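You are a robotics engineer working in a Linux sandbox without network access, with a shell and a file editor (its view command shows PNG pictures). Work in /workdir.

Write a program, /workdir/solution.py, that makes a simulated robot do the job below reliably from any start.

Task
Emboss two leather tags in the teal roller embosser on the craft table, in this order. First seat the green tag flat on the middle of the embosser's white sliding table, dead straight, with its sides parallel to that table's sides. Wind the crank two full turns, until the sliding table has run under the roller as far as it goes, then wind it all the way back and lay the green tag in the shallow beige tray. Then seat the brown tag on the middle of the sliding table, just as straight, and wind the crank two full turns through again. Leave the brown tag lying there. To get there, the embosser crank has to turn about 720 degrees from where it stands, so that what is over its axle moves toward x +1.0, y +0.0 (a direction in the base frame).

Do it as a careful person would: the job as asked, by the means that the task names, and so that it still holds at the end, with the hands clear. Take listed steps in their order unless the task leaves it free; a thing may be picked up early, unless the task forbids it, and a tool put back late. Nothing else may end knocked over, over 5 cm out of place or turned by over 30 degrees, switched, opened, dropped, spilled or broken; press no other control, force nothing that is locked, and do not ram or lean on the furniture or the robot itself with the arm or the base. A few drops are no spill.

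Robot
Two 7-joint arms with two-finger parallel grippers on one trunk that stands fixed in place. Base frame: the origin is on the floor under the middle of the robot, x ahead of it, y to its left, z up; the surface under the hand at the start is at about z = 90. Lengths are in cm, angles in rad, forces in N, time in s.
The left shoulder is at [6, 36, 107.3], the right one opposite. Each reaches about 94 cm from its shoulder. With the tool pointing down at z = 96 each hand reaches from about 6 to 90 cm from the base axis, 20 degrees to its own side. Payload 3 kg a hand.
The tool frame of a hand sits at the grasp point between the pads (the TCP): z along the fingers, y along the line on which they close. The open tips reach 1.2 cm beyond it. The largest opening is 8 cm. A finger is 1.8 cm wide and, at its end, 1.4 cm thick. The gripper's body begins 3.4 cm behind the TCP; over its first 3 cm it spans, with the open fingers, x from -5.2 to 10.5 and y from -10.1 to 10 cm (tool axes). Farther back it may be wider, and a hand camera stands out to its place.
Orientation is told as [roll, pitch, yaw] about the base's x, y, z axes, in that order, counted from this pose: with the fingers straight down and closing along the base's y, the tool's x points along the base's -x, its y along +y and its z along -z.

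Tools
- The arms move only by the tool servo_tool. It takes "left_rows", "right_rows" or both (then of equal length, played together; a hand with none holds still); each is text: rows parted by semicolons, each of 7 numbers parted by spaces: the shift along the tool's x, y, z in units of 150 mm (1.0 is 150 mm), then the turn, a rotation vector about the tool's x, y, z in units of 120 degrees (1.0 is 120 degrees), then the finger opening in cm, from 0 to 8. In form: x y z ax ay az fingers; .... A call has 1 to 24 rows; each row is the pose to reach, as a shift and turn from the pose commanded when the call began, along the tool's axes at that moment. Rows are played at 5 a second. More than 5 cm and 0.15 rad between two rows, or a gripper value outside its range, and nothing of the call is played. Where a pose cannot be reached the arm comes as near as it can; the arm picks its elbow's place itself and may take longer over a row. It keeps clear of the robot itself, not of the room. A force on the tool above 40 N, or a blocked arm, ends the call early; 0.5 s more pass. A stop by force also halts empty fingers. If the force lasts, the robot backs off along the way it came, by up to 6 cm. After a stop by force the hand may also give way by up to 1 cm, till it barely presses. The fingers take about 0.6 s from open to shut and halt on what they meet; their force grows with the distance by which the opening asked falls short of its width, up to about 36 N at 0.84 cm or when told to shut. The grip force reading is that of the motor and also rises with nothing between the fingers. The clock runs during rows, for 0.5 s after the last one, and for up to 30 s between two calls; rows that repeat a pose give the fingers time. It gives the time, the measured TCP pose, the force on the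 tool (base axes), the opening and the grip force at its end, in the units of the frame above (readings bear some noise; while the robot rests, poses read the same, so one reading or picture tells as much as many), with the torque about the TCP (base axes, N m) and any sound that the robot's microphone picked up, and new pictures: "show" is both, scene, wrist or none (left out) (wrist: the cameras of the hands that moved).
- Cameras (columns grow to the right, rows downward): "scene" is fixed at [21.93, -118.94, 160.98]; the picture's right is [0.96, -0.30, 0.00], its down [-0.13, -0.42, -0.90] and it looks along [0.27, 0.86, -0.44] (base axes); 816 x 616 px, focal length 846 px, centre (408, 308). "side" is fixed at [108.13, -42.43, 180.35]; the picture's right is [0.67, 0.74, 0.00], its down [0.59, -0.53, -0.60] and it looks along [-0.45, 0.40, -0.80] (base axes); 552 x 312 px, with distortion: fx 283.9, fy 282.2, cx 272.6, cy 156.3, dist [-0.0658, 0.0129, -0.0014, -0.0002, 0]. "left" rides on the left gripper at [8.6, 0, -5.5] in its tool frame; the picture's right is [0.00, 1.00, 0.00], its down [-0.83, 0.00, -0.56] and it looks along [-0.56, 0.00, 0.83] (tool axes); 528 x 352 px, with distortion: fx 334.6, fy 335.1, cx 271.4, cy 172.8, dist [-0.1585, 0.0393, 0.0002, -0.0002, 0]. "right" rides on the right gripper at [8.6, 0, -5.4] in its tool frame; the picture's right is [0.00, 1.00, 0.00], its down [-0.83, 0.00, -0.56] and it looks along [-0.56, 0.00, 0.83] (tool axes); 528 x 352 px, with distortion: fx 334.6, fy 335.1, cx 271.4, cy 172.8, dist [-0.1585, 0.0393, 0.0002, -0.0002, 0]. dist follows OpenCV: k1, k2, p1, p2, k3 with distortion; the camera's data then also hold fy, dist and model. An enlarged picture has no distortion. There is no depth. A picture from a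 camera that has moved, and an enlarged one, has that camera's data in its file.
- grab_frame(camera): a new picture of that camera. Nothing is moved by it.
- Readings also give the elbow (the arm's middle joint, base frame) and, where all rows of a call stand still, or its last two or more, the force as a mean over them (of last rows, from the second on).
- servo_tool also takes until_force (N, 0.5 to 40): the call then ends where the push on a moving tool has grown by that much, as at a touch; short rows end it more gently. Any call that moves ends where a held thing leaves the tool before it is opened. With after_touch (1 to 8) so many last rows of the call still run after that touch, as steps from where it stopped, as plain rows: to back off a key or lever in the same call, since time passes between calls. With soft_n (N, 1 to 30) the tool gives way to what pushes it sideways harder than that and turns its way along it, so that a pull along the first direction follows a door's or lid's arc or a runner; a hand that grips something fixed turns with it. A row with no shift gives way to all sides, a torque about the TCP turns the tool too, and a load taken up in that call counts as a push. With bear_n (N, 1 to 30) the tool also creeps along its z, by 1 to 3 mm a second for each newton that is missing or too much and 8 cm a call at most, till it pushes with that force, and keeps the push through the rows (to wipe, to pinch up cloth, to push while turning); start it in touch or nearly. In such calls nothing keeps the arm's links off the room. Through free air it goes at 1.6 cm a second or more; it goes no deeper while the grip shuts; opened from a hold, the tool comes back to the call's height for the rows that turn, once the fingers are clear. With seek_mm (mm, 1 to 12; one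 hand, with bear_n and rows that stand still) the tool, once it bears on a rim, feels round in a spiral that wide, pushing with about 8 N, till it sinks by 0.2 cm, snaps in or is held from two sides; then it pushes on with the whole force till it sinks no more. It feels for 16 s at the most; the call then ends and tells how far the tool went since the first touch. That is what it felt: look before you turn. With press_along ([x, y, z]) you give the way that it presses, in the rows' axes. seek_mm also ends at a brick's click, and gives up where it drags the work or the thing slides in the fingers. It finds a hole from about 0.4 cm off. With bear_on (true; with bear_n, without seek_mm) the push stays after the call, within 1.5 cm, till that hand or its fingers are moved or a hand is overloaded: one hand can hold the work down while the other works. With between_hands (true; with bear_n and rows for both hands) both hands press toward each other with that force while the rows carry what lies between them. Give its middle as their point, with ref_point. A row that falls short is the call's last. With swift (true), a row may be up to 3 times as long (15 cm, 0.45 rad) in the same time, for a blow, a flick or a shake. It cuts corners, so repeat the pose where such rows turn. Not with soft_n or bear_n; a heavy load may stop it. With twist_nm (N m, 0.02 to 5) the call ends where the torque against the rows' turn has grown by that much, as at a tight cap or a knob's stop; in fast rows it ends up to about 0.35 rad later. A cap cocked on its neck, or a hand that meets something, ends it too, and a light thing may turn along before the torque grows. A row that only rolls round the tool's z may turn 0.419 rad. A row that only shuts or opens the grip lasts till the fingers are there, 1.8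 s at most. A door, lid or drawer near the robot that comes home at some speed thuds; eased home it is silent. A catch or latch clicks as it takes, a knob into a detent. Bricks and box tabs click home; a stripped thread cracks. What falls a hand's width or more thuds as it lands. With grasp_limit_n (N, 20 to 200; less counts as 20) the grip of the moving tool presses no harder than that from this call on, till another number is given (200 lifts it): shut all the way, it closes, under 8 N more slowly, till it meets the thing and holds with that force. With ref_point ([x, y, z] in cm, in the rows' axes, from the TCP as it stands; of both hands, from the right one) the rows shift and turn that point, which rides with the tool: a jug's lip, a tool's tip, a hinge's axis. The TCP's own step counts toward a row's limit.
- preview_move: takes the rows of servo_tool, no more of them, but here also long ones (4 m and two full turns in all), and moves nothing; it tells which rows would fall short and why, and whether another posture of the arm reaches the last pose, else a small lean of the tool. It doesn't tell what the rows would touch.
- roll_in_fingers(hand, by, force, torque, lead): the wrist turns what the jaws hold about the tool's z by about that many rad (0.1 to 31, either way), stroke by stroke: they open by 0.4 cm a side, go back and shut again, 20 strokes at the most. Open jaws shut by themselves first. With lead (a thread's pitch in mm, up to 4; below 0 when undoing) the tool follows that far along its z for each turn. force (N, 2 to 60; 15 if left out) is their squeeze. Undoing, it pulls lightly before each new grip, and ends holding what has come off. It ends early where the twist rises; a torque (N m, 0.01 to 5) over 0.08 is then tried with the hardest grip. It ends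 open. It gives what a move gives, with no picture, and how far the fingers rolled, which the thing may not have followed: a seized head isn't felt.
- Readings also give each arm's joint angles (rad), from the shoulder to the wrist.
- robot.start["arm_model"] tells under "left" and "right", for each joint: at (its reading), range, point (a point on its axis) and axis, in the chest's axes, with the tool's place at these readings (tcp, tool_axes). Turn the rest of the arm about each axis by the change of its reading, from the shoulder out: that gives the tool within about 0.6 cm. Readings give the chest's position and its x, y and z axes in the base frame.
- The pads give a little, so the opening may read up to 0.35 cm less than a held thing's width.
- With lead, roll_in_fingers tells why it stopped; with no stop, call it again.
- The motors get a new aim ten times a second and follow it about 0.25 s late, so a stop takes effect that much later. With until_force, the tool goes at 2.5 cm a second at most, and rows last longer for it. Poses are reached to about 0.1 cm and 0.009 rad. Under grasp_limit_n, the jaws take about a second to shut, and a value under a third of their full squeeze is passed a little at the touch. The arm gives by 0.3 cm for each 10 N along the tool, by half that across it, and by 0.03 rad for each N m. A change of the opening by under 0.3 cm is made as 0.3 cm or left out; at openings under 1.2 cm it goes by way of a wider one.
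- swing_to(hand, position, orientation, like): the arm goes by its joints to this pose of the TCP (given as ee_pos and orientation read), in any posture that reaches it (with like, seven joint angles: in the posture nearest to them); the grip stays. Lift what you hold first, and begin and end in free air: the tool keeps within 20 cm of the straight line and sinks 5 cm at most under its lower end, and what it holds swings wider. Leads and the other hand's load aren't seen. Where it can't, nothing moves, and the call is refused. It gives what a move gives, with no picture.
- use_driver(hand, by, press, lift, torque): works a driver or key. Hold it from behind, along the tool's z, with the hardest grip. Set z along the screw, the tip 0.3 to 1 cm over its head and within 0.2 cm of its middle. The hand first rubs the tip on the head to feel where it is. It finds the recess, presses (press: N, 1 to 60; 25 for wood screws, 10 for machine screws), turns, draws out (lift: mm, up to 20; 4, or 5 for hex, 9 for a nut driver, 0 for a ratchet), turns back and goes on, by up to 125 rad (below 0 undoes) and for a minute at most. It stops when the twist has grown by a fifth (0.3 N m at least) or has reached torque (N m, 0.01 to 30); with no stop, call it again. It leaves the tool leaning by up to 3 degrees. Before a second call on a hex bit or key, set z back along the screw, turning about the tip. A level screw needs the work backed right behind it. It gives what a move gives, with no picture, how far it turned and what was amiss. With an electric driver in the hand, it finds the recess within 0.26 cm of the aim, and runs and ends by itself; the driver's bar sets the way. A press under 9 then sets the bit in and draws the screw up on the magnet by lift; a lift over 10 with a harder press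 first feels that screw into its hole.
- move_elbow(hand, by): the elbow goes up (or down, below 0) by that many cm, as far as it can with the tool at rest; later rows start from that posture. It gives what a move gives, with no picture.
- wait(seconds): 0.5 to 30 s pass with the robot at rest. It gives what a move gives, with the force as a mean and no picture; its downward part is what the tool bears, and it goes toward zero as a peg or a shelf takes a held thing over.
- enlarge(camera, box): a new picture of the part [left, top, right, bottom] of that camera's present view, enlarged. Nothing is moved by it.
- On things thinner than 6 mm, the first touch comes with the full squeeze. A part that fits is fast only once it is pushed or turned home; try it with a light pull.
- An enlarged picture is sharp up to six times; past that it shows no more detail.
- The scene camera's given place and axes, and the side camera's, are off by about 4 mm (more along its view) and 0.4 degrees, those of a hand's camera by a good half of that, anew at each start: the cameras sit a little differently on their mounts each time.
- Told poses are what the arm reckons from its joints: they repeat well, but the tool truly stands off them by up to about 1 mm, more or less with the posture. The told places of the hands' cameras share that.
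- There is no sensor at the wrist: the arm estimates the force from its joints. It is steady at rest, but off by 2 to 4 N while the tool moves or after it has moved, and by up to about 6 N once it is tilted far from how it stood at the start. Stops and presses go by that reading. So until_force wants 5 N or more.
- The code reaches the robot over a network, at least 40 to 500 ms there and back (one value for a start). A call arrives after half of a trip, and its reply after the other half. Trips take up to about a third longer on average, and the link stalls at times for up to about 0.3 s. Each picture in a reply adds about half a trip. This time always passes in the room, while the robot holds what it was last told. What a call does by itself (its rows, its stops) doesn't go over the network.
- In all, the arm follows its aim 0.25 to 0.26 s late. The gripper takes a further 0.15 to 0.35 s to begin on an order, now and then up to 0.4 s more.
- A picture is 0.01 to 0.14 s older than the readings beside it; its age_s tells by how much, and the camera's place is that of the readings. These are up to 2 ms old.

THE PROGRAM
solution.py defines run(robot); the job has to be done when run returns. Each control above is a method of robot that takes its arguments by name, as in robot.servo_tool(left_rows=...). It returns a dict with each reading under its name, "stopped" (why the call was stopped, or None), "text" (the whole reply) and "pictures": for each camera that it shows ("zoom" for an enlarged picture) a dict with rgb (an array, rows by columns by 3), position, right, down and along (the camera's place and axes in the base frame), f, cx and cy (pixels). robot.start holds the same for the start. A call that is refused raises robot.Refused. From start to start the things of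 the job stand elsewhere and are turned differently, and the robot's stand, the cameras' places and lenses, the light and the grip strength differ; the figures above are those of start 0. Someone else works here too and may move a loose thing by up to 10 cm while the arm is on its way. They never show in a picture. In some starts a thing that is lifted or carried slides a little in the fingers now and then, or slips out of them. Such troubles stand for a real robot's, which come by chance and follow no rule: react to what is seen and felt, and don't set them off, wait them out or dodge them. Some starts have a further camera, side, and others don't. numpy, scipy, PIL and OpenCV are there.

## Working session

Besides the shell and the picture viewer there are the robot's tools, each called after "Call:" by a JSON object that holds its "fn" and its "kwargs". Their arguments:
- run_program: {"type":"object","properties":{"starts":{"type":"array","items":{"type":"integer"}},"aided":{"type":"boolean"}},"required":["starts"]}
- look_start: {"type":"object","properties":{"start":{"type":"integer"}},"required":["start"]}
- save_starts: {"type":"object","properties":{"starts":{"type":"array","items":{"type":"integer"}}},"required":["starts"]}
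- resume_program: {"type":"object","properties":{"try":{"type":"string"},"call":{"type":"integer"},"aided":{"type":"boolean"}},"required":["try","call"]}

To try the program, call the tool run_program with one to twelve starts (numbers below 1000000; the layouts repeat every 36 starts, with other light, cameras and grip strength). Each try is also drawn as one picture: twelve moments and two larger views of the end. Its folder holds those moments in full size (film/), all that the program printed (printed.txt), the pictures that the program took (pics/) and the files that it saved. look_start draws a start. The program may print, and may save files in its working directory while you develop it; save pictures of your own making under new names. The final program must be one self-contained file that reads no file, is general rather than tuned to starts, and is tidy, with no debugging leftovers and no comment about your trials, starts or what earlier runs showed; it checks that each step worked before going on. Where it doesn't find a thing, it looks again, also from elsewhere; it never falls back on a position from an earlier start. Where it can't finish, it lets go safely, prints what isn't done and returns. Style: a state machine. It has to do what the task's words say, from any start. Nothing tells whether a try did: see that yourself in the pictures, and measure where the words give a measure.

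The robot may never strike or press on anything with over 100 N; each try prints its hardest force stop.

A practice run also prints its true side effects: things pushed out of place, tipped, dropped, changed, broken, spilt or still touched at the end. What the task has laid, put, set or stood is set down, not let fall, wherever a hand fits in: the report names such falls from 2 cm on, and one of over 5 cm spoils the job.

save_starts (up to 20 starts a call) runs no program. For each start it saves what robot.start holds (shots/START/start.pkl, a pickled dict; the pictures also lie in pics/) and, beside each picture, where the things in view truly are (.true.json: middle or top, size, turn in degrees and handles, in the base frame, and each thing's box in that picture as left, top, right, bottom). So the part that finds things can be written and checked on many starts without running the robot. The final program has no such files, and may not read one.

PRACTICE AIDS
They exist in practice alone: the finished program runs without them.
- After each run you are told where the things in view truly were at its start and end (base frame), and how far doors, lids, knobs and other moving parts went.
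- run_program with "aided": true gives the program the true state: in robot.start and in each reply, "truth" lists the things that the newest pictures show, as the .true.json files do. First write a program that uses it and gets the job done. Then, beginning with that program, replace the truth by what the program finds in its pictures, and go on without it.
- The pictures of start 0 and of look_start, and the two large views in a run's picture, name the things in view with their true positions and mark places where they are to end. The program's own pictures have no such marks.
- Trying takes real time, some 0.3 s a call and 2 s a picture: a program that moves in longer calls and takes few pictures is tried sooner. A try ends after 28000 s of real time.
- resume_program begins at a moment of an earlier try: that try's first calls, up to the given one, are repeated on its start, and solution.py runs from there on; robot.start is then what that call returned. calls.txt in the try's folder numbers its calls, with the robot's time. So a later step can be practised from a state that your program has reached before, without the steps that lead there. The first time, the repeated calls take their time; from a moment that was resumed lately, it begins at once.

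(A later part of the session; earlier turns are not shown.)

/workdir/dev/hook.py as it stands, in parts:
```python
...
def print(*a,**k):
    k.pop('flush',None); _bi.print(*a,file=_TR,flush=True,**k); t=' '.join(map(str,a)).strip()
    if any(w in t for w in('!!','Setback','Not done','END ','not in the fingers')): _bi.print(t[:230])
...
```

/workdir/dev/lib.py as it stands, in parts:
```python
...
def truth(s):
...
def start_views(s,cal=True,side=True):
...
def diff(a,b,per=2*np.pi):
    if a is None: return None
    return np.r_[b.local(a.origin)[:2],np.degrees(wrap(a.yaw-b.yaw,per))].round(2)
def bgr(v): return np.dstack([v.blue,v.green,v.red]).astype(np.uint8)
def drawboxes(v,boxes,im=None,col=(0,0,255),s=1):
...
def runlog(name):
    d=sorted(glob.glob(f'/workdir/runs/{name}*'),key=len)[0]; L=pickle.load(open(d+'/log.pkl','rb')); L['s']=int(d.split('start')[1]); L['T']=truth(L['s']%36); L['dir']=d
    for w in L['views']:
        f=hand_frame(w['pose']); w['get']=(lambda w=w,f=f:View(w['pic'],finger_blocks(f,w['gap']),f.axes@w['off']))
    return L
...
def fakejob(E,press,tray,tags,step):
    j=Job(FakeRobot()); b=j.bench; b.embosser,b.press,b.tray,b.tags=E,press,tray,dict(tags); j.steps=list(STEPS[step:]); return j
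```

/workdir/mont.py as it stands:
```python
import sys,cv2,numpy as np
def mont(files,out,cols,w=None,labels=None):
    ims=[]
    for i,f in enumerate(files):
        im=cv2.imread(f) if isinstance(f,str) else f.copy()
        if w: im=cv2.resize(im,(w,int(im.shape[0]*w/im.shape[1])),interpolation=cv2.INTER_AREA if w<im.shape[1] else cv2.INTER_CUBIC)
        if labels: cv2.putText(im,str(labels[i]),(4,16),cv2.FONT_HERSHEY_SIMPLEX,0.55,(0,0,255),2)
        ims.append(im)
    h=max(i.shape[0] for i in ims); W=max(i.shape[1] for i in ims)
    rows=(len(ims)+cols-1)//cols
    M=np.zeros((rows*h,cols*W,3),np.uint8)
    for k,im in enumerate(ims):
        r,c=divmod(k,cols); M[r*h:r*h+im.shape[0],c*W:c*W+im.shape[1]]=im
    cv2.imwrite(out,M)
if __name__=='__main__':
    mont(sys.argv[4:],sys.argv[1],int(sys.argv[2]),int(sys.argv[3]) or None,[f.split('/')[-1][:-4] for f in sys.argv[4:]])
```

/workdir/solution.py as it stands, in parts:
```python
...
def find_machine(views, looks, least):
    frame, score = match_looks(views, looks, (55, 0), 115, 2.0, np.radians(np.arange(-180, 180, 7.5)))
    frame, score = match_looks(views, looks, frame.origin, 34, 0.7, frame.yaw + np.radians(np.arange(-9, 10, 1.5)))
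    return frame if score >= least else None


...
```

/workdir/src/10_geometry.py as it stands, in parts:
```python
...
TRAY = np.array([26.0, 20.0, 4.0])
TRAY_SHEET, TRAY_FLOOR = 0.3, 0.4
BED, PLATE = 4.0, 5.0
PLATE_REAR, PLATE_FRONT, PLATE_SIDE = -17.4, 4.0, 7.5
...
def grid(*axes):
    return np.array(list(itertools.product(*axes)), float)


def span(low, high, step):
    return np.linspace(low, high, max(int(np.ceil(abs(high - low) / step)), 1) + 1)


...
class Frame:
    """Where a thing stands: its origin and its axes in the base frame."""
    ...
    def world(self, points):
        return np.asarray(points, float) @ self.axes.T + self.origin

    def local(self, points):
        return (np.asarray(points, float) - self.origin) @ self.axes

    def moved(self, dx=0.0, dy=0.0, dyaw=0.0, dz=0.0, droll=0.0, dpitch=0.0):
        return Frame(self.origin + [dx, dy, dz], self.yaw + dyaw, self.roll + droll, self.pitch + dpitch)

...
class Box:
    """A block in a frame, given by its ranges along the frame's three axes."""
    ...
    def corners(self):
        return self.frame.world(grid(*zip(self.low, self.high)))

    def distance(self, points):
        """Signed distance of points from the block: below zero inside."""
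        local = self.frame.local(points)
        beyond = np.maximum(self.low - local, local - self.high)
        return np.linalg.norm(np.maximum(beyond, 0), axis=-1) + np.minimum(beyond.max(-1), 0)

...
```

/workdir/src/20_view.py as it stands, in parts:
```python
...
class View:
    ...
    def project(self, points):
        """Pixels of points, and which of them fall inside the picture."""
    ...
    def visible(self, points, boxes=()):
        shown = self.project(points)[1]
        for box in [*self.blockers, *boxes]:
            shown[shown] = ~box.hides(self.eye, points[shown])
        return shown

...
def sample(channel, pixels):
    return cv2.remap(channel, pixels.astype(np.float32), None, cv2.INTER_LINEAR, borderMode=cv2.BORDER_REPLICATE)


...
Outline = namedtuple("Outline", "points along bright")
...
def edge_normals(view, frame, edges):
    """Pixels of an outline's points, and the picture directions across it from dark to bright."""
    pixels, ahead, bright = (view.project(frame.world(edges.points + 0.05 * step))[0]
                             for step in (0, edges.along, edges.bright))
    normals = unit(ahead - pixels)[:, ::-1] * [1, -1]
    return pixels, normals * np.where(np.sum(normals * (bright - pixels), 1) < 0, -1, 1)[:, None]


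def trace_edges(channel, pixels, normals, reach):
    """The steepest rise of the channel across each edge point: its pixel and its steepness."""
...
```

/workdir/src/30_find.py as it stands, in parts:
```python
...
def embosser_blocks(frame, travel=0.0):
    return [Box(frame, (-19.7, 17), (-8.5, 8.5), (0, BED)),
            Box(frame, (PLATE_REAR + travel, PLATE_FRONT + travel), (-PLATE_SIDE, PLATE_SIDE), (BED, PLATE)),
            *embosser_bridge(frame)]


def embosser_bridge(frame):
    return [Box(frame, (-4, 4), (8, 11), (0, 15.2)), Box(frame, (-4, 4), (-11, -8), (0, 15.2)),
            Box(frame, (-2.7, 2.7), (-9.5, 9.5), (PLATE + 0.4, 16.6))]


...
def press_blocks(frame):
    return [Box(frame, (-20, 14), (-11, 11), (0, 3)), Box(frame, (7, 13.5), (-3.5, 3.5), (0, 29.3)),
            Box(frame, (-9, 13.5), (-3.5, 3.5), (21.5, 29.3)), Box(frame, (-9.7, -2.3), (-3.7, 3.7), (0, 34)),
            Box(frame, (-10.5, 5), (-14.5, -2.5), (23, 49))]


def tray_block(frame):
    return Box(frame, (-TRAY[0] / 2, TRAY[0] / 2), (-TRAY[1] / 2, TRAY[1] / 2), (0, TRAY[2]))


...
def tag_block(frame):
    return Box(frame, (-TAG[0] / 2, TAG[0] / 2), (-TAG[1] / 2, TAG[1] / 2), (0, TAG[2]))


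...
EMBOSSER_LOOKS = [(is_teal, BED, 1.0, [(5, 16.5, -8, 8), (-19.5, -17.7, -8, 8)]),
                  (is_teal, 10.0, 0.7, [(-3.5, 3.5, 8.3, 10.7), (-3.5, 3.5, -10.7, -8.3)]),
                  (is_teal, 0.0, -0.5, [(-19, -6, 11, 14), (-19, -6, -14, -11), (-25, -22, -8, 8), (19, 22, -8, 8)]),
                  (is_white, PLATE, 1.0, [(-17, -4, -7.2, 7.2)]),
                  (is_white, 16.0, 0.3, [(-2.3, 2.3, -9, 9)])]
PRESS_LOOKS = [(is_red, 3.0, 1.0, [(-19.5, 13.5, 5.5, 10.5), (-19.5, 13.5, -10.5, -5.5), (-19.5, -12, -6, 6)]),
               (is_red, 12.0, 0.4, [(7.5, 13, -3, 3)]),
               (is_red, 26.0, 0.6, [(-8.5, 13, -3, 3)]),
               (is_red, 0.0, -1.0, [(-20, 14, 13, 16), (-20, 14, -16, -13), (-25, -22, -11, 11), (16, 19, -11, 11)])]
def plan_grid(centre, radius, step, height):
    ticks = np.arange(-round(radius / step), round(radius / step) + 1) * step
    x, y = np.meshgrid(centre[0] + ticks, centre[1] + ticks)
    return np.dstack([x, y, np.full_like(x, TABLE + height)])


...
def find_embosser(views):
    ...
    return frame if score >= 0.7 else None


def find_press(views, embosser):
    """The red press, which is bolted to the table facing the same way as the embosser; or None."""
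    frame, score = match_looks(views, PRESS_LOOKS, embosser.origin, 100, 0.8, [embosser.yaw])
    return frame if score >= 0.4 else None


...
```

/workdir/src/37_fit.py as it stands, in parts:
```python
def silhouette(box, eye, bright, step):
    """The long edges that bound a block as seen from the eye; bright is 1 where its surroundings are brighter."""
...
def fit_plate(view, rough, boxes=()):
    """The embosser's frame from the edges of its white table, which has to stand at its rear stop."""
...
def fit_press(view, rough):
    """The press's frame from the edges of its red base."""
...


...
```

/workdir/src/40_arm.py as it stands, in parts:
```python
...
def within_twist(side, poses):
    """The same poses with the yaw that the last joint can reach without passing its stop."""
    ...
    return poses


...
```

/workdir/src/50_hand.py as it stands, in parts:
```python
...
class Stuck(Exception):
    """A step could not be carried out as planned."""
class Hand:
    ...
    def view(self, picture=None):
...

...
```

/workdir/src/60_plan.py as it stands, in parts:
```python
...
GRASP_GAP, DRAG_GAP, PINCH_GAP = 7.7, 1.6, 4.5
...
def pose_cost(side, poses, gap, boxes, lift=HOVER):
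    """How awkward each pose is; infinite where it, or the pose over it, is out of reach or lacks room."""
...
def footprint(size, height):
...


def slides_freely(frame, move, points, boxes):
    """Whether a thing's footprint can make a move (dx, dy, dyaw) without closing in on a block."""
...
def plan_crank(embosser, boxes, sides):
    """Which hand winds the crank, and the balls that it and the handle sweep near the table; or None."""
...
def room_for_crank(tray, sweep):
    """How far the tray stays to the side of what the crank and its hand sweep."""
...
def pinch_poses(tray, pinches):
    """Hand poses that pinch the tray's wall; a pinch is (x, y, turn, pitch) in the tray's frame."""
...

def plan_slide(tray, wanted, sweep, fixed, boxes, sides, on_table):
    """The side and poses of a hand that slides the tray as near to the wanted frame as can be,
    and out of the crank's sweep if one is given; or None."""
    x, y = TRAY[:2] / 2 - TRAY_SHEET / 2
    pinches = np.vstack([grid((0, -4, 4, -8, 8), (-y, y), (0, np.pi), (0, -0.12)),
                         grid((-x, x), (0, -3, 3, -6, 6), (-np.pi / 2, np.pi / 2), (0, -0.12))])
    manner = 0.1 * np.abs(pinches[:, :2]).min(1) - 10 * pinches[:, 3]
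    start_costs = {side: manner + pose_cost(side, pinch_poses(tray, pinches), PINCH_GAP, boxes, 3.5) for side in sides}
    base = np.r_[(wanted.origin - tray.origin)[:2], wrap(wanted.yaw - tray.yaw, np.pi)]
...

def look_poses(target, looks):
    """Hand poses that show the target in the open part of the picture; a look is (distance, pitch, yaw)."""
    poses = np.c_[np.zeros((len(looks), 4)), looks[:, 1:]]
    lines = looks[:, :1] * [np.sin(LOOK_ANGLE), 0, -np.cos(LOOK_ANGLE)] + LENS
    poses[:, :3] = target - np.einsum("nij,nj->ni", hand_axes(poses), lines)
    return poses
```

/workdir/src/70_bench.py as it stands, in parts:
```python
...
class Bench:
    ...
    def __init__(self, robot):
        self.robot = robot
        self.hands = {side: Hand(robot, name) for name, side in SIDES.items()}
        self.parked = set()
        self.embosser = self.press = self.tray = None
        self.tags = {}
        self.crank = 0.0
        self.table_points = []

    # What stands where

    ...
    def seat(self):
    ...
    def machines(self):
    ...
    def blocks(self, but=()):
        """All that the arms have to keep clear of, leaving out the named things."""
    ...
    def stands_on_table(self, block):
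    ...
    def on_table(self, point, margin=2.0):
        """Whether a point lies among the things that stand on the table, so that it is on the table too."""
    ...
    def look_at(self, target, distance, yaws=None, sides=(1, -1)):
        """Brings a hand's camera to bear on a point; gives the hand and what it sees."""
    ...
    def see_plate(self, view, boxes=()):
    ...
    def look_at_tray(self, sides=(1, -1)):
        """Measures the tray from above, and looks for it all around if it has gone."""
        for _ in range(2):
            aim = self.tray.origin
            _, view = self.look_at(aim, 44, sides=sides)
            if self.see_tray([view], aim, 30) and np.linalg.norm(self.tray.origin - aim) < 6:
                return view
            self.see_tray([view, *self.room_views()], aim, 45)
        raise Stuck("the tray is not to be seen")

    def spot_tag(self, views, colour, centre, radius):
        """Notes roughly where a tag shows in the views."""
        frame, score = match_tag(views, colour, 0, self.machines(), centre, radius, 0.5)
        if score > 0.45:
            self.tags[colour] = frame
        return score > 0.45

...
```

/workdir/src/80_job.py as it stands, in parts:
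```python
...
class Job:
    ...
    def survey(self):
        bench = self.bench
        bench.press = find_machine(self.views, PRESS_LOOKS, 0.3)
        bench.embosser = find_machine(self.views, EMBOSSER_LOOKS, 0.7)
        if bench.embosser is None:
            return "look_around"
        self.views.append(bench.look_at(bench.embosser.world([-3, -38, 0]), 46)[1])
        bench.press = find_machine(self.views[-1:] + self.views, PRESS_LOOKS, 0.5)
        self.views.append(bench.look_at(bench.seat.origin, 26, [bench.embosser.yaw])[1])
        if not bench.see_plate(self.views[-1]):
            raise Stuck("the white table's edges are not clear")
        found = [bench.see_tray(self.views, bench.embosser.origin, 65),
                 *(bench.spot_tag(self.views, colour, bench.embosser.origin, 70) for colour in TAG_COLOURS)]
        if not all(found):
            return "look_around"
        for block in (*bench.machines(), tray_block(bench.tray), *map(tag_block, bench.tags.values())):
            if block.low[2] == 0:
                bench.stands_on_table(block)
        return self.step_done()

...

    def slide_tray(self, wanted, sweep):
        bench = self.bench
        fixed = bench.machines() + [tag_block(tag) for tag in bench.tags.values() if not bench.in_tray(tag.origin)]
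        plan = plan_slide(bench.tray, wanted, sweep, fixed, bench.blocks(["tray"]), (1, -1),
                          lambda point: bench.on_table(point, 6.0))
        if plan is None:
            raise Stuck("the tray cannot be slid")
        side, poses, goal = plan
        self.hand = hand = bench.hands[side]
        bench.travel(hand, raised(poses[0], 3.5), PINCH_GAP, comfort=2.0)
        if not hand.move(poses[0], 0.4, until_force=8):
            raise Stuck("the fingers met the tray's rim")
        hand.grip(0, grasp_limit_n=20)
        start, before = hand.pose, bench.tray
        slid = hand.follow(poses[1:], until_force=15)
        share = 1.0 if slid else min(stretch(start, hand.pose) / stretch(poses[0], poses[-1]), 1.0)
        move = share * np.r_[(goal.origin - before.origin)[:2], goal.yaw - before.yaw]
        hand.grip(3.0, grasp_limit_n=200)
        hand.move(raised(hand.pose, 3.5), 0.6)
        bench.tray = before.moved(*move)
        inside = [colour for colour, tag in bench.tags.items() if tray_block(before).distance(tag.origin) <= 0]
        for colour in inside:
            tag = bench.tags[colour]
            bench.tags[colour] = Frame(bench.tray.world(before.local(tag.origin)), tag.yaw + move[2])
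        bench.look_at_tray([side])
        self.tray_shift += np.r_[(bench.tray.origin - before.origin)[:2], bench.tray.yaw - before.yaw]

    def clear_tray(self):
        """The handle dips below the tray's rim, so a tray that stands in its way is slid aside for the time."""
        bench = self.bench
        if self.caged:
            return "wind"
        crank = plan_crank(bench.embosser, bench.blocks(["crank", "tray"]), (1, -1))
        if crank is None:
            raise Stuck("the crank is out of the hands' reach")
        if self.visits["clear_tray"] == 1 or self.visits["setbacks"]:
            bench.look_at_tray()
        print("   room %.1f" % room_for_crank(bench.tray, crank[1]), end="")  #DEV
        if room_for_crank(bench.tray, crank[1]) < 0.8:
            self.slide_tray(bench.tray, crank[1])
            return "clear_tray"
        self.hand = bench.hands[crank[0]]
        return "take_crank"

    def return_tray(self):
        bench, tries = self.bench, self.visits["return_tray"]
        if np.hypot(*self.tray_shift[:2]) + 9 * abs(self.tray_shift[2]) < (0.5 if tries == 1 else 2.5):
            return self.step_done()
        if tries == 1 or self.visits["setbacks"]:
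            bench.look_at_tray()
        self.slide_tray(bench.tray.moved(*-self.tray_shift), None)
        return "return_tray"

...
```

```bash
cd /workdir && python - <<'E'
def sub(f,a,b):
    s=open(f).read(); assert a in s,(f,a); open(f,'w').write(s.replace(a,b,1))
sub('src/30_find.py','embosser.origin, 100, 0.8','embosser.origin, 72, 0.8')
sub('src/30_find.py','Box(frame, (-20, 14), (-11, 11), (0, 3))','Box(frame, (-19.6, 14.3), (-10.6, 10.6), (0, 3))')
sub('src/30_find.py','''def tray_block(''','''def bolt_plates(frame, places, beyond):
    return [Box(frame, (u - 1.2, u + 1.2), sorted(side * np.array([beyond, beyond + 2.2])), (0, 0.6))
            for u in places for side in (1, -1)]


def tray_block(''')
sub('src/30_find.py','''            *embosser_bridge(frame)]''','''            *embosser_bridge(frame), *bolt_plates(frame, (-14, 11), 8.5)]''')
sub('src/30_find.py','''(-14.5, -2.5), (23, 49))]''','''(-14.5, -2.5), (23, 49)), *bolt_plates(frame, (-13.5, 8), 10.6)]''')
sub('src/80_job.py','''        bench.press = find_machine(self.views, PRESS_LOOKS, 0.3)
        bench.embosser = find_machine(self.views, EMBOSSER_LOOKS, 0.7)
        if bench.embosser is None:
            return "look_around"
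        self.views.append(bench.look_at(bench.embosser.world([-3, -38, 0]), 46)[1])
        bench.press = find_machine(self.views[-1:] + self.views, PRESS_LOOKS, 0.5)
        self.views.append(bench.look_at(bench.seat.origin, 26, [bench.embosser.yaw])[1])
        if not bench.see_plate(self.views[-1]):
            raise Stuck("the white table's edges are not clear")
''','''        bench.embosser = find_embosser(self.views)
        if bench.embosser is None:
            return "look_around"
        bench.press = find_press(self.views, bench.embosser)
        _, crank_side = bench.look_at(bench.embosser.world([-3, -38, 0]), 46)
        self.views.append(crank_side)
        bench.press = find_press([crank_side, *self.views], bench.embosser)
        self.views.append(bench.look_at(bench.seat.origin, 26, [bench.embosser.yaw])[1])
        if not bench.see_plate(self.views[-1]):
            raise Stuck("the white table's edges are not clear")
        if bench.press:
            press, fit = fit_press(crank_side, Frame(bench.press.origin, bench.embosser.yaw))
            bench.press = press if fit.support > 0.6 else bench.press
''')
E
cat > /tmp/p.py <<'E'
exec(open('/workdir/dev/lib.py').read())
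ims=[]
for n in ('008_start11','009_start0','009_start2','009_start12','009_start13','009_start27','009_start34'):
    L=runlog(n); T=L['T']; sv=list(start_views(L['s']).values()); v=L['views'][2]['get']()
    f=find_press([v,v]+sv,T['E']); g,fit=fit_press(v,f); print(n,diff(f,T['press']),diff(g,T['press']),np.round(fit[1:],2))
    if L['s'] in(0,34):
        for w in (v,L['views'][3]['get']()): ims.append(drawboxes(w,press_blocks(T['press'])[5:]+embosser_blocks(T['E'])[5:],s=1.3))
mont(ims,'v/a.png',2,680)
for s in range(36):
    T=truth(s); j=fakejob(T['E'],T['press'],T['tray'],{k:T[k] for k in('green','brown')},2); b=j.bench
    for block in (*b.machines(), tray_block(b.tray), *map(tag_block, b.tags.values())):
        if block.low[2]==0: b.stands_on_table(block)
    b.tags['green']=b.seat
    cr=plan_crank(b.embosser,b.blocks(['crank','tray']),(1,-1)); r=room_for_crank(b.tray,cr[1])
    fixed=b.machines()+[tag_block(b.tags['brown'])]; t=time.time()
    p=plan_slide(b.tray,b.tray,cr[1],fixed,b.blocks(['tray']),(1,-1),lambda p:b.on_table(p,6.)) if r<.8 else 0
    if not p: print(s,'room %.1f'%r,p); continue
    C=b.embosser.local(tray_block(p[2]).corners()); pen=Box(b.embosser,(32.5,46),(-32,-19),(0,1)).distance(p[2].world(footprint(TRAY,.2))).min()
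    print(s,'room %.1f'%r,p[0],b.embosser.local(b.tray.origin)[:2].round(0),'->',b.embosser.local(p[2].origin)[:2].round(0),'turn %.0f'%np.degrees(p[2].yaw-b.tray.yaw),'u %.0f..%.0f pens %.1f t %.1f'%(C[:,0].min(),C[:,0].max(),pen,time.time()-t))
E
python /tmp/p.py
```

```text
008_start11 [0.8 1.8 0. ] [0.01 0.01 0.  ] [  1.     0.49 177.  ]
009_start0 [0.8 0.2 0. ] [-0.17  0.02  0.  ] [  0.89   0.66 167.  ]
009_start2 [1.13 0.43 0.  ] [-0.03 -0.18  0.  ] [  0.91   0.65 180.  ]
009_start12 [1.13 1.56 0.  ] [0.15 0.22 0.  ] [  1.     0.21 101.  ]
009_start13 [0.8 0.2 0. ] [0.07 0.17 0.  ] [  0.74   1.01 179.  ]
009_start27 [0.8 0.2 0. ] [-0.34  0.11  0.  ] [  1.     0.68 139.  ]
009_start34 [0.8 0.2 0. ] [-0.35  0.06  0.  ] [  0.91   0.63 186.  ]
0 room -3.1 -1 [ -8. -30.] -> [ -8. -32.] turn -25 u -21..6 pens 26.6 t 0.1
1 room -0.0 -1 [-18. -27.] -> [-18. -29.] turn 0 u -34..-2 pens 34.7 t 0.1
2 room -3.1 -1 [  4. -29.] -> [  8. -32.] turn -25 u -7..23 pens 10.8 t 0.1
3 room -3.1 1 [ -9. -25.] -> [ -9. -33.] turn 0 u -23..5 pens 27.4 t 0.1
4 room -2.2 -1 [-12. -27.] -> [-12. -31.] turn 25 u -28..4 pens 28.2 t 0.2
5 room -3.1 -1 [ 10. -25.] -> [ 15. -29.] turn 0 u -1..32 pens 0.9 t 0.1
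6 room -3.1 -1 [ -5. -26.] -> [-16. -30.] turn 50 u -31..-2 pens 34.6 t 0.7
7 room -3.1 -1 [ 16. -25.] -> [ 21. -27.] turn 0 u 6..36 pens -0.2 t 0.1
8 room -3.1 -1 [-10. -27.] -> [-17. -30.] turn 0 u -30..-3 pens 36.2 t 0.1
9 room -3.1 1 [ -8. -30.] -> [-16. -30.] turn 38 u -30..-2 pens 35.0 t 0.4
10 room -3.1 -1 [ -9. -28.] -> [-18. -28.] turn 38 u -30..-7 pens 40.1 t 0.4
11 room -3.1 1 [  3. -24.] -> [  3. -33.] turn 0 u -10..17 pens 15.9 t 0.1
12 room -0.1 -1 [ 16. -25.] -> [ 18. -27.] turn 0 u 1..34 pens -0.2 t 0.0
13 room -3.2 -1 [-17. -27.] -> [-21. -27.] turn -25 u -36..-7 pens 39.2 t 0.1
14 room -1.8 -1 [-16. -27.] -> [-20. -29.] turn 0 u -36..-5 pens 37.1 t 0.1
15 room -1.5 -1 [ -9. -29.] -> [-12. -31.] turn 0 u -28..4 pens 28.6 t 0.1
16 room -3.1 -1 [ -7. -28.] -> [-13. -31.] turn 0 u -29..3 pens 29.0 t 0.1
17 room -0.3 -1 [-10. -30.] -> [-14. -30.] turn 0 u -31..2 pens 30.4 t 0.1
18 room -2.4 -1 [ 12. -30.] -> [ 20. -30.] turn 0 u 6..35 pens -0.1 t 0.1
19 room -3.1 -1 [-10. -24.] -> [-11. -32.] turn -13 u -26..4 pens 28.8 t 0.2
20 room -1.0 -1 [ -4. -31.] -> [ -6. -33.] turn 12 u -20..8 pens 24.2 t 0.1
21 room 0.7 -1 [-10. -30.] -> [-13. -30.] turn 0 u -29..3 pens 29.7 t 0.1
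22 room 4.3 0
23 room -0.8 -1 [ -4. -33.] -> [ -4. -33.] turn -12 u -18..9 pens 23.9 t 0.1
24 room -2.8 1 [ -4. -28.] -> [ -6. -33.] turn 0 u -20..7 pens 25.3 t 0.1
25 room -3.1 -1 [  1. -29.] -> [  1. -33.] turn -12 u -13..15 pens 18.2 t 0.1
26 room -1.5 -1 [-18. -29.] -> [-18. -30.] turn -12 u -33..-3 pens 35.4 t 0.1
27 room -3.1 -1 [  4. -30.] -> [ 18. -31.] turn 0 u 6..29 pens 3.1 t 0.3
28 room -3.1 -1 [ 12. -25.] -> [ 17. -27.] turn 0 u 2..32 pens 0.7 t 0.1
29 room -3.1 -1 [  8. -26.] -> [ 17. -28.] turn 0 u 1..33 pens -0.2 t 0.1
30 room -3.1 -1 [-11. -28.] -> [-11. -32.] turn -25 u -24..2 pens 30.1 t 0.2
31 room -3.1 -1 [ -7. -29.] -> [-16. -29.] turn 25 u -32..0 pens 32.1 t 0.3
32 room -2.7 -1 [-16. -26.] -> [-18. -31.] turn 0 u -34..-1 pens 34.0 t 0.1
33 room -2.8 -1 [ -7. -30.] -> [ -9. -32.] turn 25 u -24..6 pens 26.1 t 0.1
34 room 0.2 1 [ 13. -29.] -> [ 14. -31.] turn -13 u -1..29 pens 5.1 t 0.1
35 room -3.1 -1 [  1. -29.] -> [  1. -33.] turn 38 u -14..15 pens 18.5 t 0.2
```

View /workdir/v/a.png

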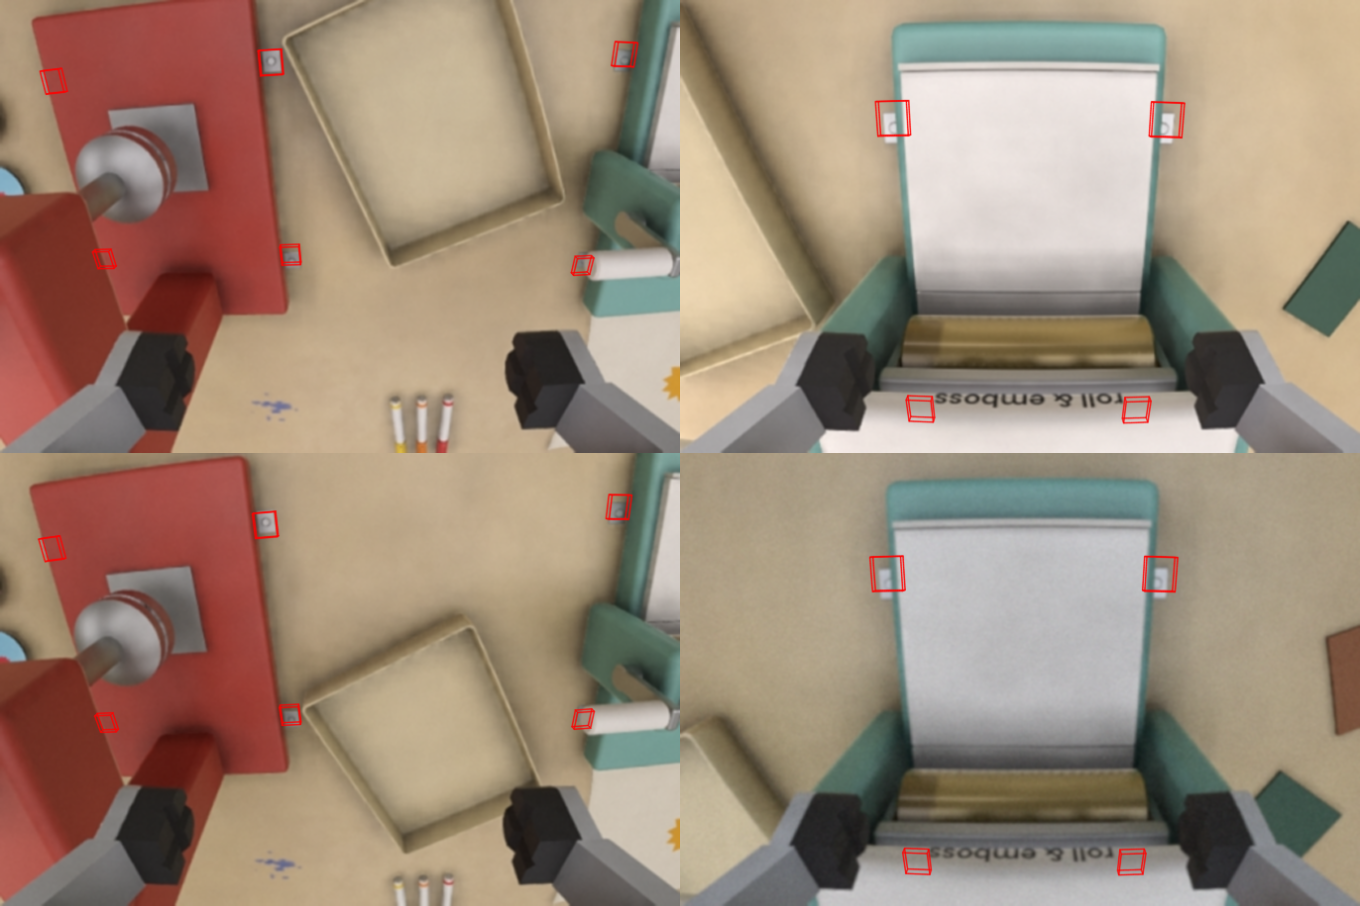

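```bash
cd /workdir && python - <<'E'
def sub(f,a,b):
    s=open(f).read(); assert a in s,(f,a); open(f,'w').write(s.replace(a,b,1))
sub('src/30_find.py','bolt_plates(frame, (-14, 11), 8.5)','bolt_plates(frame, (-13.2, 11), 8.5)')
open('src/35_find2.py','a').write('''

def find_clutter(view, centre, boxes):
    """Points of the table round a centre where the view shows something other than bare wood."""
    places = plan_grid(centre, 36, 0.5, 0.5)
    shown = cv2.erode(view.visible(places, boxes).astype(np.uint8), np.ones((5, 5))) > 0
    warm, cool = (sample(channel, view.project(places)[0])[shown] for channel in (view.warm, view.cool))
    return places[shown][np.hypot(warm - np.median(warm), cool - np.median(cool)) > 0.14]
''')
s=open('src/60_plan.py').read()
a=s.index('def plan_slide('); b=s.index('def look_poses(')
s=s[:a]+'''def move_size(moves):
    """How far moves (dx, dy, dyaw) take the tray's walls."""
    return np.hypot(moves[..., 0], moves[..., 1]) + 9 * np.abs(moves[..., 2])


def tray_moves():
    moves = grid(span(-15, 15, 1), span(-15, 15, 1), np.radians(np.arange(-75, 76, 12.5)))
    return moves[np.argsort(move_size(moves))]


def clearing_moves(tray, sweep, clutter):
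    """Moves that take the tray out of the crank's sweep: the short ones that keep off the clutter come first."""
    clutter, others = clutter[tray_block(tray).distance(clutter) > 1.2], []
    for move in tray_moves():
        goal = tray.moved(*move)
        if room_for_crank(goal, sweep) > 1.6:
            others.append(move)
            if tray_block(goal).distance(clutter).min(initial=np.inf) > 1.0:
                yield others.pop()
            while others and move_size(move) > move_size(others[0]) + 8:
                yield others.pop(0)
    yield from others


def plan_slide(tray, moves, fixed, boxes, sides, on_table):
    """The first of the moves that a hand can slide the tray by, with the hand's side and poses; or None."""
    x, y = TRAY[:2] / 2 - TRAY_SHEET / 2
    pinches = np.vstack([grid((0, -4, 4, -8, 8), (-y, y), (0, np.pi), (0, -0.12)),
                         grid((-x, x), (0, -3, 3, -6, 6), (-np.pi / 2, np.pi / 2), (0, -0.12))])
    manner = 0.1 * np.abs(pinches[:, :2]).min(1) - 10 * pinches[:, 3]
    start_costs = {side: manner + pose_cost(side, pinch_poses(tray, pinches), PINCH_GAP, boxes, 3.5) for side in sides}
    for move in moves:
        if not (on_table(tray.moved(*move).origin) and slides_freely(tray, move, footprint(TRAY, 0.2), fixed)):
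            continue
        shares = span(0, 1, 0.4 / max(np.hypot(*move[:2]) + 14 * abs(move[2]), 0.4))
        options = []
        for side in sides:
            for index in np.argsort(start_costs[side])[:min(np.isfinite(start_costs[side]).sum(), 16)]:
                poses = np.vstack([pinch_poses(tray.moved(*move * share), pinches[[index]]) for share in shares])
                poses = within_twist(side, poses)
                if np.abs(np.diff(poses[:, 5])).max() < 1:
                    cost = pose_cost(side, poses[::-4], PINCH_GAP, boxes, 3.5).max() + start_costs[side][index]
                    options.append((cost, side, poses))
        cost, side, poses = min(options, key=lambda option: option[0], default=(np.inf, None, None))
        if np.isfinite(cost):
            return move, side, poses
    return None


'''+s[b:]
open('src/60_plan.py','w').write(s)
f='src/80_job.py'
sub(f,'def slide_tray(self, wanted, sweep):','def slide_tray(self, moves):')
sub(f,'plan_slide(bench.tray, wanted, sweep, fixed,','plan_slide(bench.tray, moves, fixed,')
sub(f,'side, poses, goal = plan','move, side, poses = plan')
sub(f,'''        move = share * np.r_[(goal.origin - before.origin)[:2], goal.yaw - before.yaw]
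''','''        move = share * move
''')
sub(f,'self.slide_tray(bench.tray, crank[1])','self.slide_tray(clearing_moves(bench.tray, crank[1], bench.clutter))')
sub(f,'if np.hypot(*self.tray_shift[:2]) + 9 * abs(self.tray_shift[2]) < (0.5','if move_size(self.tray_shift) < (0.5')
sub(f,'self.slide_tray(bench.tray.moved(*-self.tray_shift), None)','self.slide_tray(tray_moves() - self.tray_shift)')
sub(f,'''        for block in (*bench.machines(), tray_block''','''        bench.note_clutter(crank_side)
        for block in (*bench.machines(), tray_block''')
f='src/70_bench.py'
sub(f,'''        self.table_points = []
''','''        self.table_points = []
        self.clutter = np.zeros((0, 3))
''')
sub(f,'''np.linalg.norm(self.tray.origin - aim) < 6:
''','''np.linalg.norm(self.tray.origin - aim) < 6:
                self.note_clutter(view)
''')
sub(f,'''    def spot_tag(''','''    def note_clutter(self, view):
        known = [*self.blocks(), tray_block(self.tray)]
        self.clutter = np.vstack([self.clutter, find_clutter(view, self.tray.origin, known)])

    def spot_tag(''')
E
cat > /tmp/p.py <<'E'
exec(open('/workdir/dev/lib.py').read())
ims=[]
for n in ('008_start11','009_start2','009_start12','009_start13','009_start27','009_start34'):
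    L=runlog(n); T=L['T']; j=fakejob(T['E'],T['press'],T['tray'],{k:T[k] for k in('green','brown')},2); b=j.bench
    v=L['views'][2]['get'](); b.note_clutter(v); im=bgr(v)
    for p in v.project(b.clutter)[0]: cv2.circle(im,tuple(np.round(p).astype(int)),1,(255,0,255),-1)
    ims.append(im); C=T['E'].local(b.clutter); k=(C[:,0]>25)&(C[:,1]<-20)&(C[:,1]>-35); print(n,len(C),C[k].min(0,initial=99).round(1),C[k].max(0,initial=-99).round(1))
mont(ims,'v/a.png',3,440)
E
python /tmp/p.py
```

```text
008_start11 9 [99. 99. 99.] [-99. -99. -99.]
009_start2 231 [ 33.3 -33.6   0.5] [ 37.6 -24.4   0.5]
009_start12 0 [99. 99. 99.] [-99. -99. -99.]
009_start13 0 [99. 99. 99.] [-99. -99. -99.]
009_start27 60 [ 37.2 -32.8   0.5] [ 39.7 -24.3   0.5]
009_start34 367 [ 38.6 -32.8   0.5] [ 43.1 -24.3   0.5]
```

View /workdir/v/a.png

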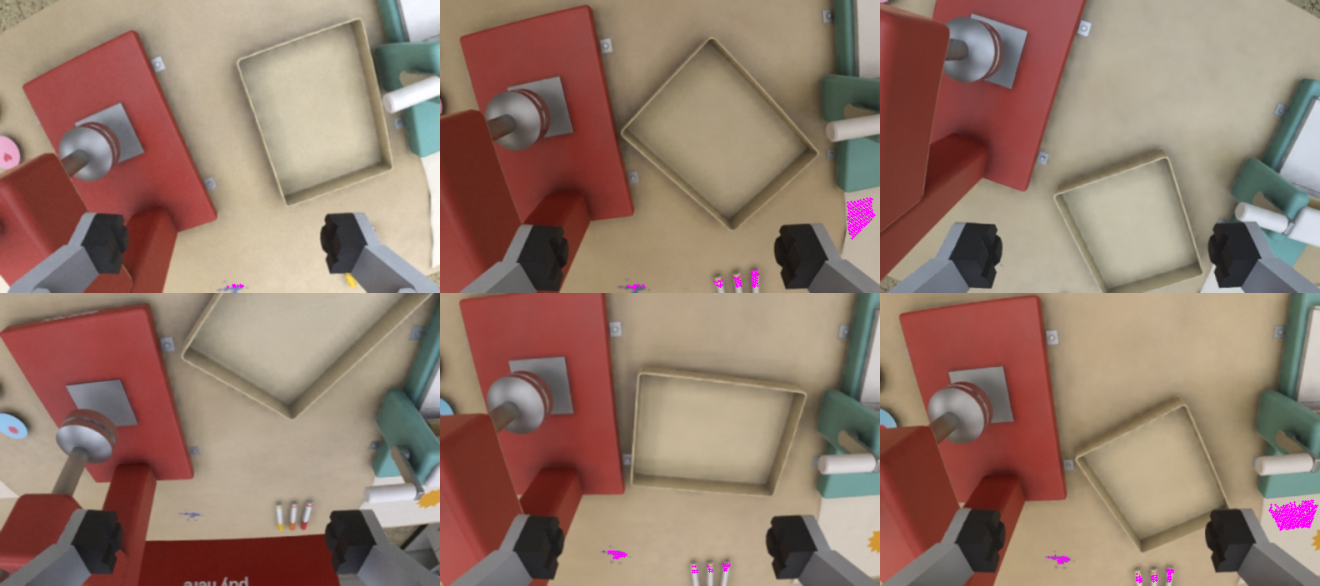

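```bash
cd /workdir && sed -i 's/np.median(cool)) > 0.14/np.median(cool)) > 0.13/' src/35_find2.py; for s in 0 2 13 27 34; do echo == $s; grep -E '^\[(wind|take_crank|check_seat|lay_tag)' runs/009_start$s/trace.txt | sed 's/   plate.*The/ The/; s/\. / /g; s/  */ /g' | cut -c1-190; done
```

```text
== 0
[lay_tag c17 t44] in hand [ 1 0.14 106 ] [ 0.03 0.06 -0.14] [ 0.22 -0.03 0.05] touch True [ 0.002 0.024 0.017 -0.001 0.001 -0.002] [0.4 0.6 0.8]
[check_seat c22 t52] The green tag lies 0.16 cm off the middle and 0.31 degrees off straight.
[take_crank c35 t88] cage gap 0.79 [-1.7 -0.8 1.9]
[wind c38 t99] 177 [1 0 1.] 354 [-4 -1 0.] 532 [-1 -0 -1.] 708 [-5 1 1.] 726 [-4 1 2.] 724 [-0 1 0.]
[wind c45 t139] 544 [-3 -2 1.] 366 [ 1 -1 4.] 190 [-4 0 1.] 12 [-0 -0 1.] -5 [2 0 3.] -2 [-2 0 1.]
[lay_tag c67 t214] in hand [ 1 0.19 140 ] [-0 -0 -0.09] [-0.24 -0.39 0 ] touch True [0.079 0.003 0.14 0.002 0.002 0.001] [-2.2 -1.1 0.2]
[lay_tag c86 t256] in hand [ 0.9 0.65 119 ] [-0.04 0.05 -0.16] [ 0.19 0.64 -0.35] touch True [ 0.024 -0.012 0.031 -0.001 0.002 -0.001] [ 0.2 -0.7 1.4]
[check_seat c91 t264] The brown tag lies 0.07 cm off the middle and 0.70 degrees off straight.
[take_crank c96 t275] cage gap 0.79 [-2 -1.5 0.7]
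[wind c99 t286] 178 [-0 -2 -1.] 355 [-4 -1 3.] 531 [-1 -2 -1.] 708 [-3 -1 -2.] 726 [-4 0 0.] 724 [-1 -0 -1.]
== 2
[lay_tag c50 t119] in hand [ 1 0.11 102 ] [-0.11 -0.01 0.04] [-0.11 -0.54 -0.24] touch True [-0.053 -0.05 0.139 -0.002 0.002 0 ] [-1.3 -2.4 -2.1]
[check_seat c55 t128] The green tag lies 0.24 cm off the middle and 0.06 degrees off straight.
[take_crank c68 t160] cage gap 0.92 [-0.7 -0.2 -1.5]
[wind c71 t172] 177 [ 0 -2 -2.] 354 [-3 -0 1.] 530 [ 2 -1 -1.] 708 [ 0 -1 -2.] 713 [ 0 -0 -2.]
[wind c76 t209] 725 [-3 1 2.] 723 [-1 2 -1.]
[wind c79 t213] 543 [0 1 1.] 366 [ 2 -0 -0.] 189 [-1 0 -1.] 12 [ 1 -2 -1.] -7 [ 3 -1 -0.] -4 [-1 1 -0.]
[lay_tag c101 t287] in hand [ 1 0.14 103 ] [-0.02 -0.04 -0.06] [-0.58 -0.65 -0.01] touch True [-0.004 -0.053 0.12 0.004 0.002 -0 ] [-0.8 0.1 -0.5]
[lay_tag c118 t323] in hand [ 1 0.2 104 ] [-0.02 -0.1 -0.03] [-0.62 -0.24 -0.11] touch True [ 0.047 0.02 0.157 0 -0.002 -0.001] [ 0.6 -0.5 -1.8]
[check_seat c123 t331] The brown tag lies 0.04 cm off the middle and 0.02 degrees off straight.
[take_crank c127 t338] cage gap 0.75 [-0.1 0.7 -0.7]
[wind c130 t349] 177 [ 2 0 -1.] 355 [-3 -0 2.] 531 [-0 -2 -1.] 708 [-4 1 0.] 722 [-2 0 0.] 718 [ 0 -2 -0.]
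== 13
[lay_tag c17 t46] in hand [ 0.94 0.28 79 ] [ 0.05 0.04 -0.07] [-0.24 0.1 -0 ] touch True [ 0.031 -0.002 -0.025 -0.004 -0.002 -0.002] [-1.3 -2.2 -0.2]
[check_seat c22 t55] plate [ 0.78 1 197 ]
[lay_tag c37 t86] in hand [ 1 0.16 107 ] [ 0.06 -0 -0.03] [-0.03 -0.17 -0.19] touch True [ 0.039 -0.025 -0.018 -0 -0.003 -0.001] [ 0.6 -0.1 0.8]
[check_seat c42 t94] The green tag lies 0.10 cm off the middle and 0.02 degrees off straight.
[take_crank c54 t126] cage gap 0.89 [-0.3 0.2 1.5]
[wind c57 t137] 178 [ 1 -1 -1.] 354 [-4 1 2.] 531 [ 1 0 -0.] 708 [-0 0 -1.] 725 [-5 -1 1.] 722 [ 1 -1 -0.]
[wind c64 t178] 543 [-0 -1 -1.] 365 [ 0 -0 -1.] 189 [ 0 -1 1.] 12 [ 1 1 -1.] -7 [4 0 0.] -4 [ 1 2 -2.]
[lay_tag c85 t254] in hand [ 1 0.2 107 ] [ 0.1 -0.01 -0.07] [-0.01 -0.31 -0.27] touch True [ 0.053 0.02 0.04 -0.002 0 -0 ] [ 0.9 -0.1 -0.4]
[lay_tag c103 t295] in hand [ 0.84 0.47 85 ] [ 0.06 0.01 -0.2 ] [-0.33 0.61 -0.23] touch True [ 0.037 -0.064 -0.104 -0.003 -0 -0.001] [ 1 0 -0.1]
[check_seat c108 t303] plate [ 0.77 1.03 197 ]
[lay_tag c123 t334] in hand [ 0.98 0.2 107 ] [ 0 -0.02 -0.04] [-0.29 -0.59 -0.22] touch True [ 0.076 0.053 -0.005 -0 0.002 0.001] [ 0.3 -0.9 1.4]
[check_seat c128 t342] The brown tag lies 0.09 cm off the middle and 0.04 degrees off straight.
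[take_crank c132 t350] cage gap 0.7 [0.2 0.1 0.4]
[wind c135 t360] 178 [ 1 -0 -0.] 355 [-3 -0 1.] 532 [ 2 -1 -1.] 709 [-2 -0 -1.] 724 [-3 -1 1.] 722 [ 1 0 -1.]
== 27
[lay_tag c17 t45] in hand [ 0.75 0.98 141 ] [-0.03 0.03 -0.15] [0.37 0.46 0.27] touch True [ 0.056 0.028 -0.024 -0.007 -0.003 -0.006] [-0.2 0 -0.8]
[check_seat c22 t53] The green tag lies 0.07 cm off the middle and 0.52 degrees off straight.
[take_crank c36 t90] cage gap 0.91 [0.7 2.3 0.7]
[wind c39 t101] 177 [4 0 1.] 355 [-2 -1 1.] 532 [2 2 0.] 709 [-2 0 -2.] 726 [-2 -1 3.] 724 [ 1 -1 1.]
[wind c46 t140] 543 [-1 0 2.] 366 [6 2 2.] 189 [-2 3 1.] 12 [ 3 1 -0.] -5 [5 1 2.] -3 [-1 1 3.]
== 34
[lay_tag c18 t46] in hand [ 1 0.25 106 ] [ 0.03 -0.01 -0.08] [-0.16 -0.2 0.28] touch True [-0.017 0.015 -0.023 -0.003 -0.002 -0.003] [ 0.5 0.8 -0.2]
[check_seat c23 t54] The green tag lies 0.01 cm off the middle and 0.16 degrees off straight.
[take_crank c35 t82] cage gap 0.74 [ 0.6 -0.2 -2 ]
[wind c38 t94] 178 [-0 0 0.] 355 [-2 -1 1.] 531 [ 0 -1 -1.] 709 [-3 -1 1.] 725 [-4 1 3.] 722 [-1 -0 -1.]
[wind c45 t134] 543 [-2 -1 -1.] 366 [2 2 0.] 188 [-0 0 0.] 12 [ 1 0 -1.] -6 [ 4 0 -0.] -4 [-0 2 -1.]
```

```bash
cd /workdir && cat > /tmp/p.py <<'E'
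exec(open('/workdir/dev/lib.py').read())
L=runlog('009_start13'); T=L['T']; ims=[]
for i,w in enumerate(L['views']):
    if w['state']=='check_seat':
        v=w['get'](); E,fit=fit_plate(v,T['E']); print(i,w['hand'],w['pose'].round(2),diff(E,T['E']),np.round(fit[1:],2),E.local(v.eye).round(1))
        plate=Box(E,(PLATE_REAR,-4),(-PLATE_SIDE,PLATE_SIDE),(BED,PLATE)); ed=silhouette(plate,v.eye,-1,.2)
        if E.local(v.eye)[0]>PLATE_REAR: ed.points[ed.points[:,0]<PLATE_REAR+.1,2]+=.3
        sh=v.visible(E.world(ed.points),embosser_bridge(E))&(ed.points[:,0]<-4.2); part=Outline(*(c[sh] for c in ed))
        px,nn=edge_normals(v,E,part); t,st=trace_edges(300*np.minimum(v.warm,.05),px,nn,6); m=np.sum((t-px)*nn,1)
        print('   ',[(b.astype(int).tolist(),int((k:=(part.bright==b).all(1)).sum()),round(float(np.median(m[k])),2),round(float(np.median(st[k])))) for b in np.unique(part.bright,axis=0)])
        if len(ims)<2:
            im=cv2.resize(bgr(v),None,fx=2,fy=2,interpolation=cv2.INTER_CUBIC)
            for p in px[::2]: cv2.circle(im,tuple(np.round((p+.5)*2-.5).astype(int)),1,(0,0,255),-1)
            ims.append(im[:560,170:900])
cv2.imwrite('v/a.png',np.hstack(ims))
E
python /tmp/p.py
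```

```text
7 left [ 69.32  -5.   108.55   0.    -0.2    0.  ] [-0.11 -0.16 -0.36] [  0.78   1.   197.  ] [-25.2   0.3  22. ]
    [([0, -1, -1], 63, 0.99, 19), ([0, 1, -1], 63, 1.61, 16), ([1, 0, 1], 71, 0.01, 19)]
12 right [ 72.18  -4.92 109.17  -0.     0.     0.  ] [0.   0.07 0.14] [  1.     0.57 197.  ] [-21.3   0.1  24.7]
    [([0, -1, -1], 63, 0.66, 30), ([0, 1, -1], 63, 0.69, 27), ([1, 0, 1], 71, 0.0, 17)]
25 left [ 69.4   -5.01 108.52   0.    -0.2   -0.  ] [-0.14 -0.13 -0.31] [  0.77   1.02 197.  ] [-25.1   0.3  21.9]
    [([0, -1, -1], 63, 0.74, 20), ([0, 1, -1], 63, 1.72, 15), ([1, 0, 1], 71, -0.01, 18)]
30 right [ 72.13  -5.04 109.11   0.     0.     0.01] [0.01 0.08 0.14] [  0.98   0.65 197.  ] [-21.3  -0.1  24.6]
    [([0, -1, -1], 63, 0.73, 29), ([0, 1, -1], 63, 0.81, 28), ([1, 0, 1], 71, 0.0, 16)]
```

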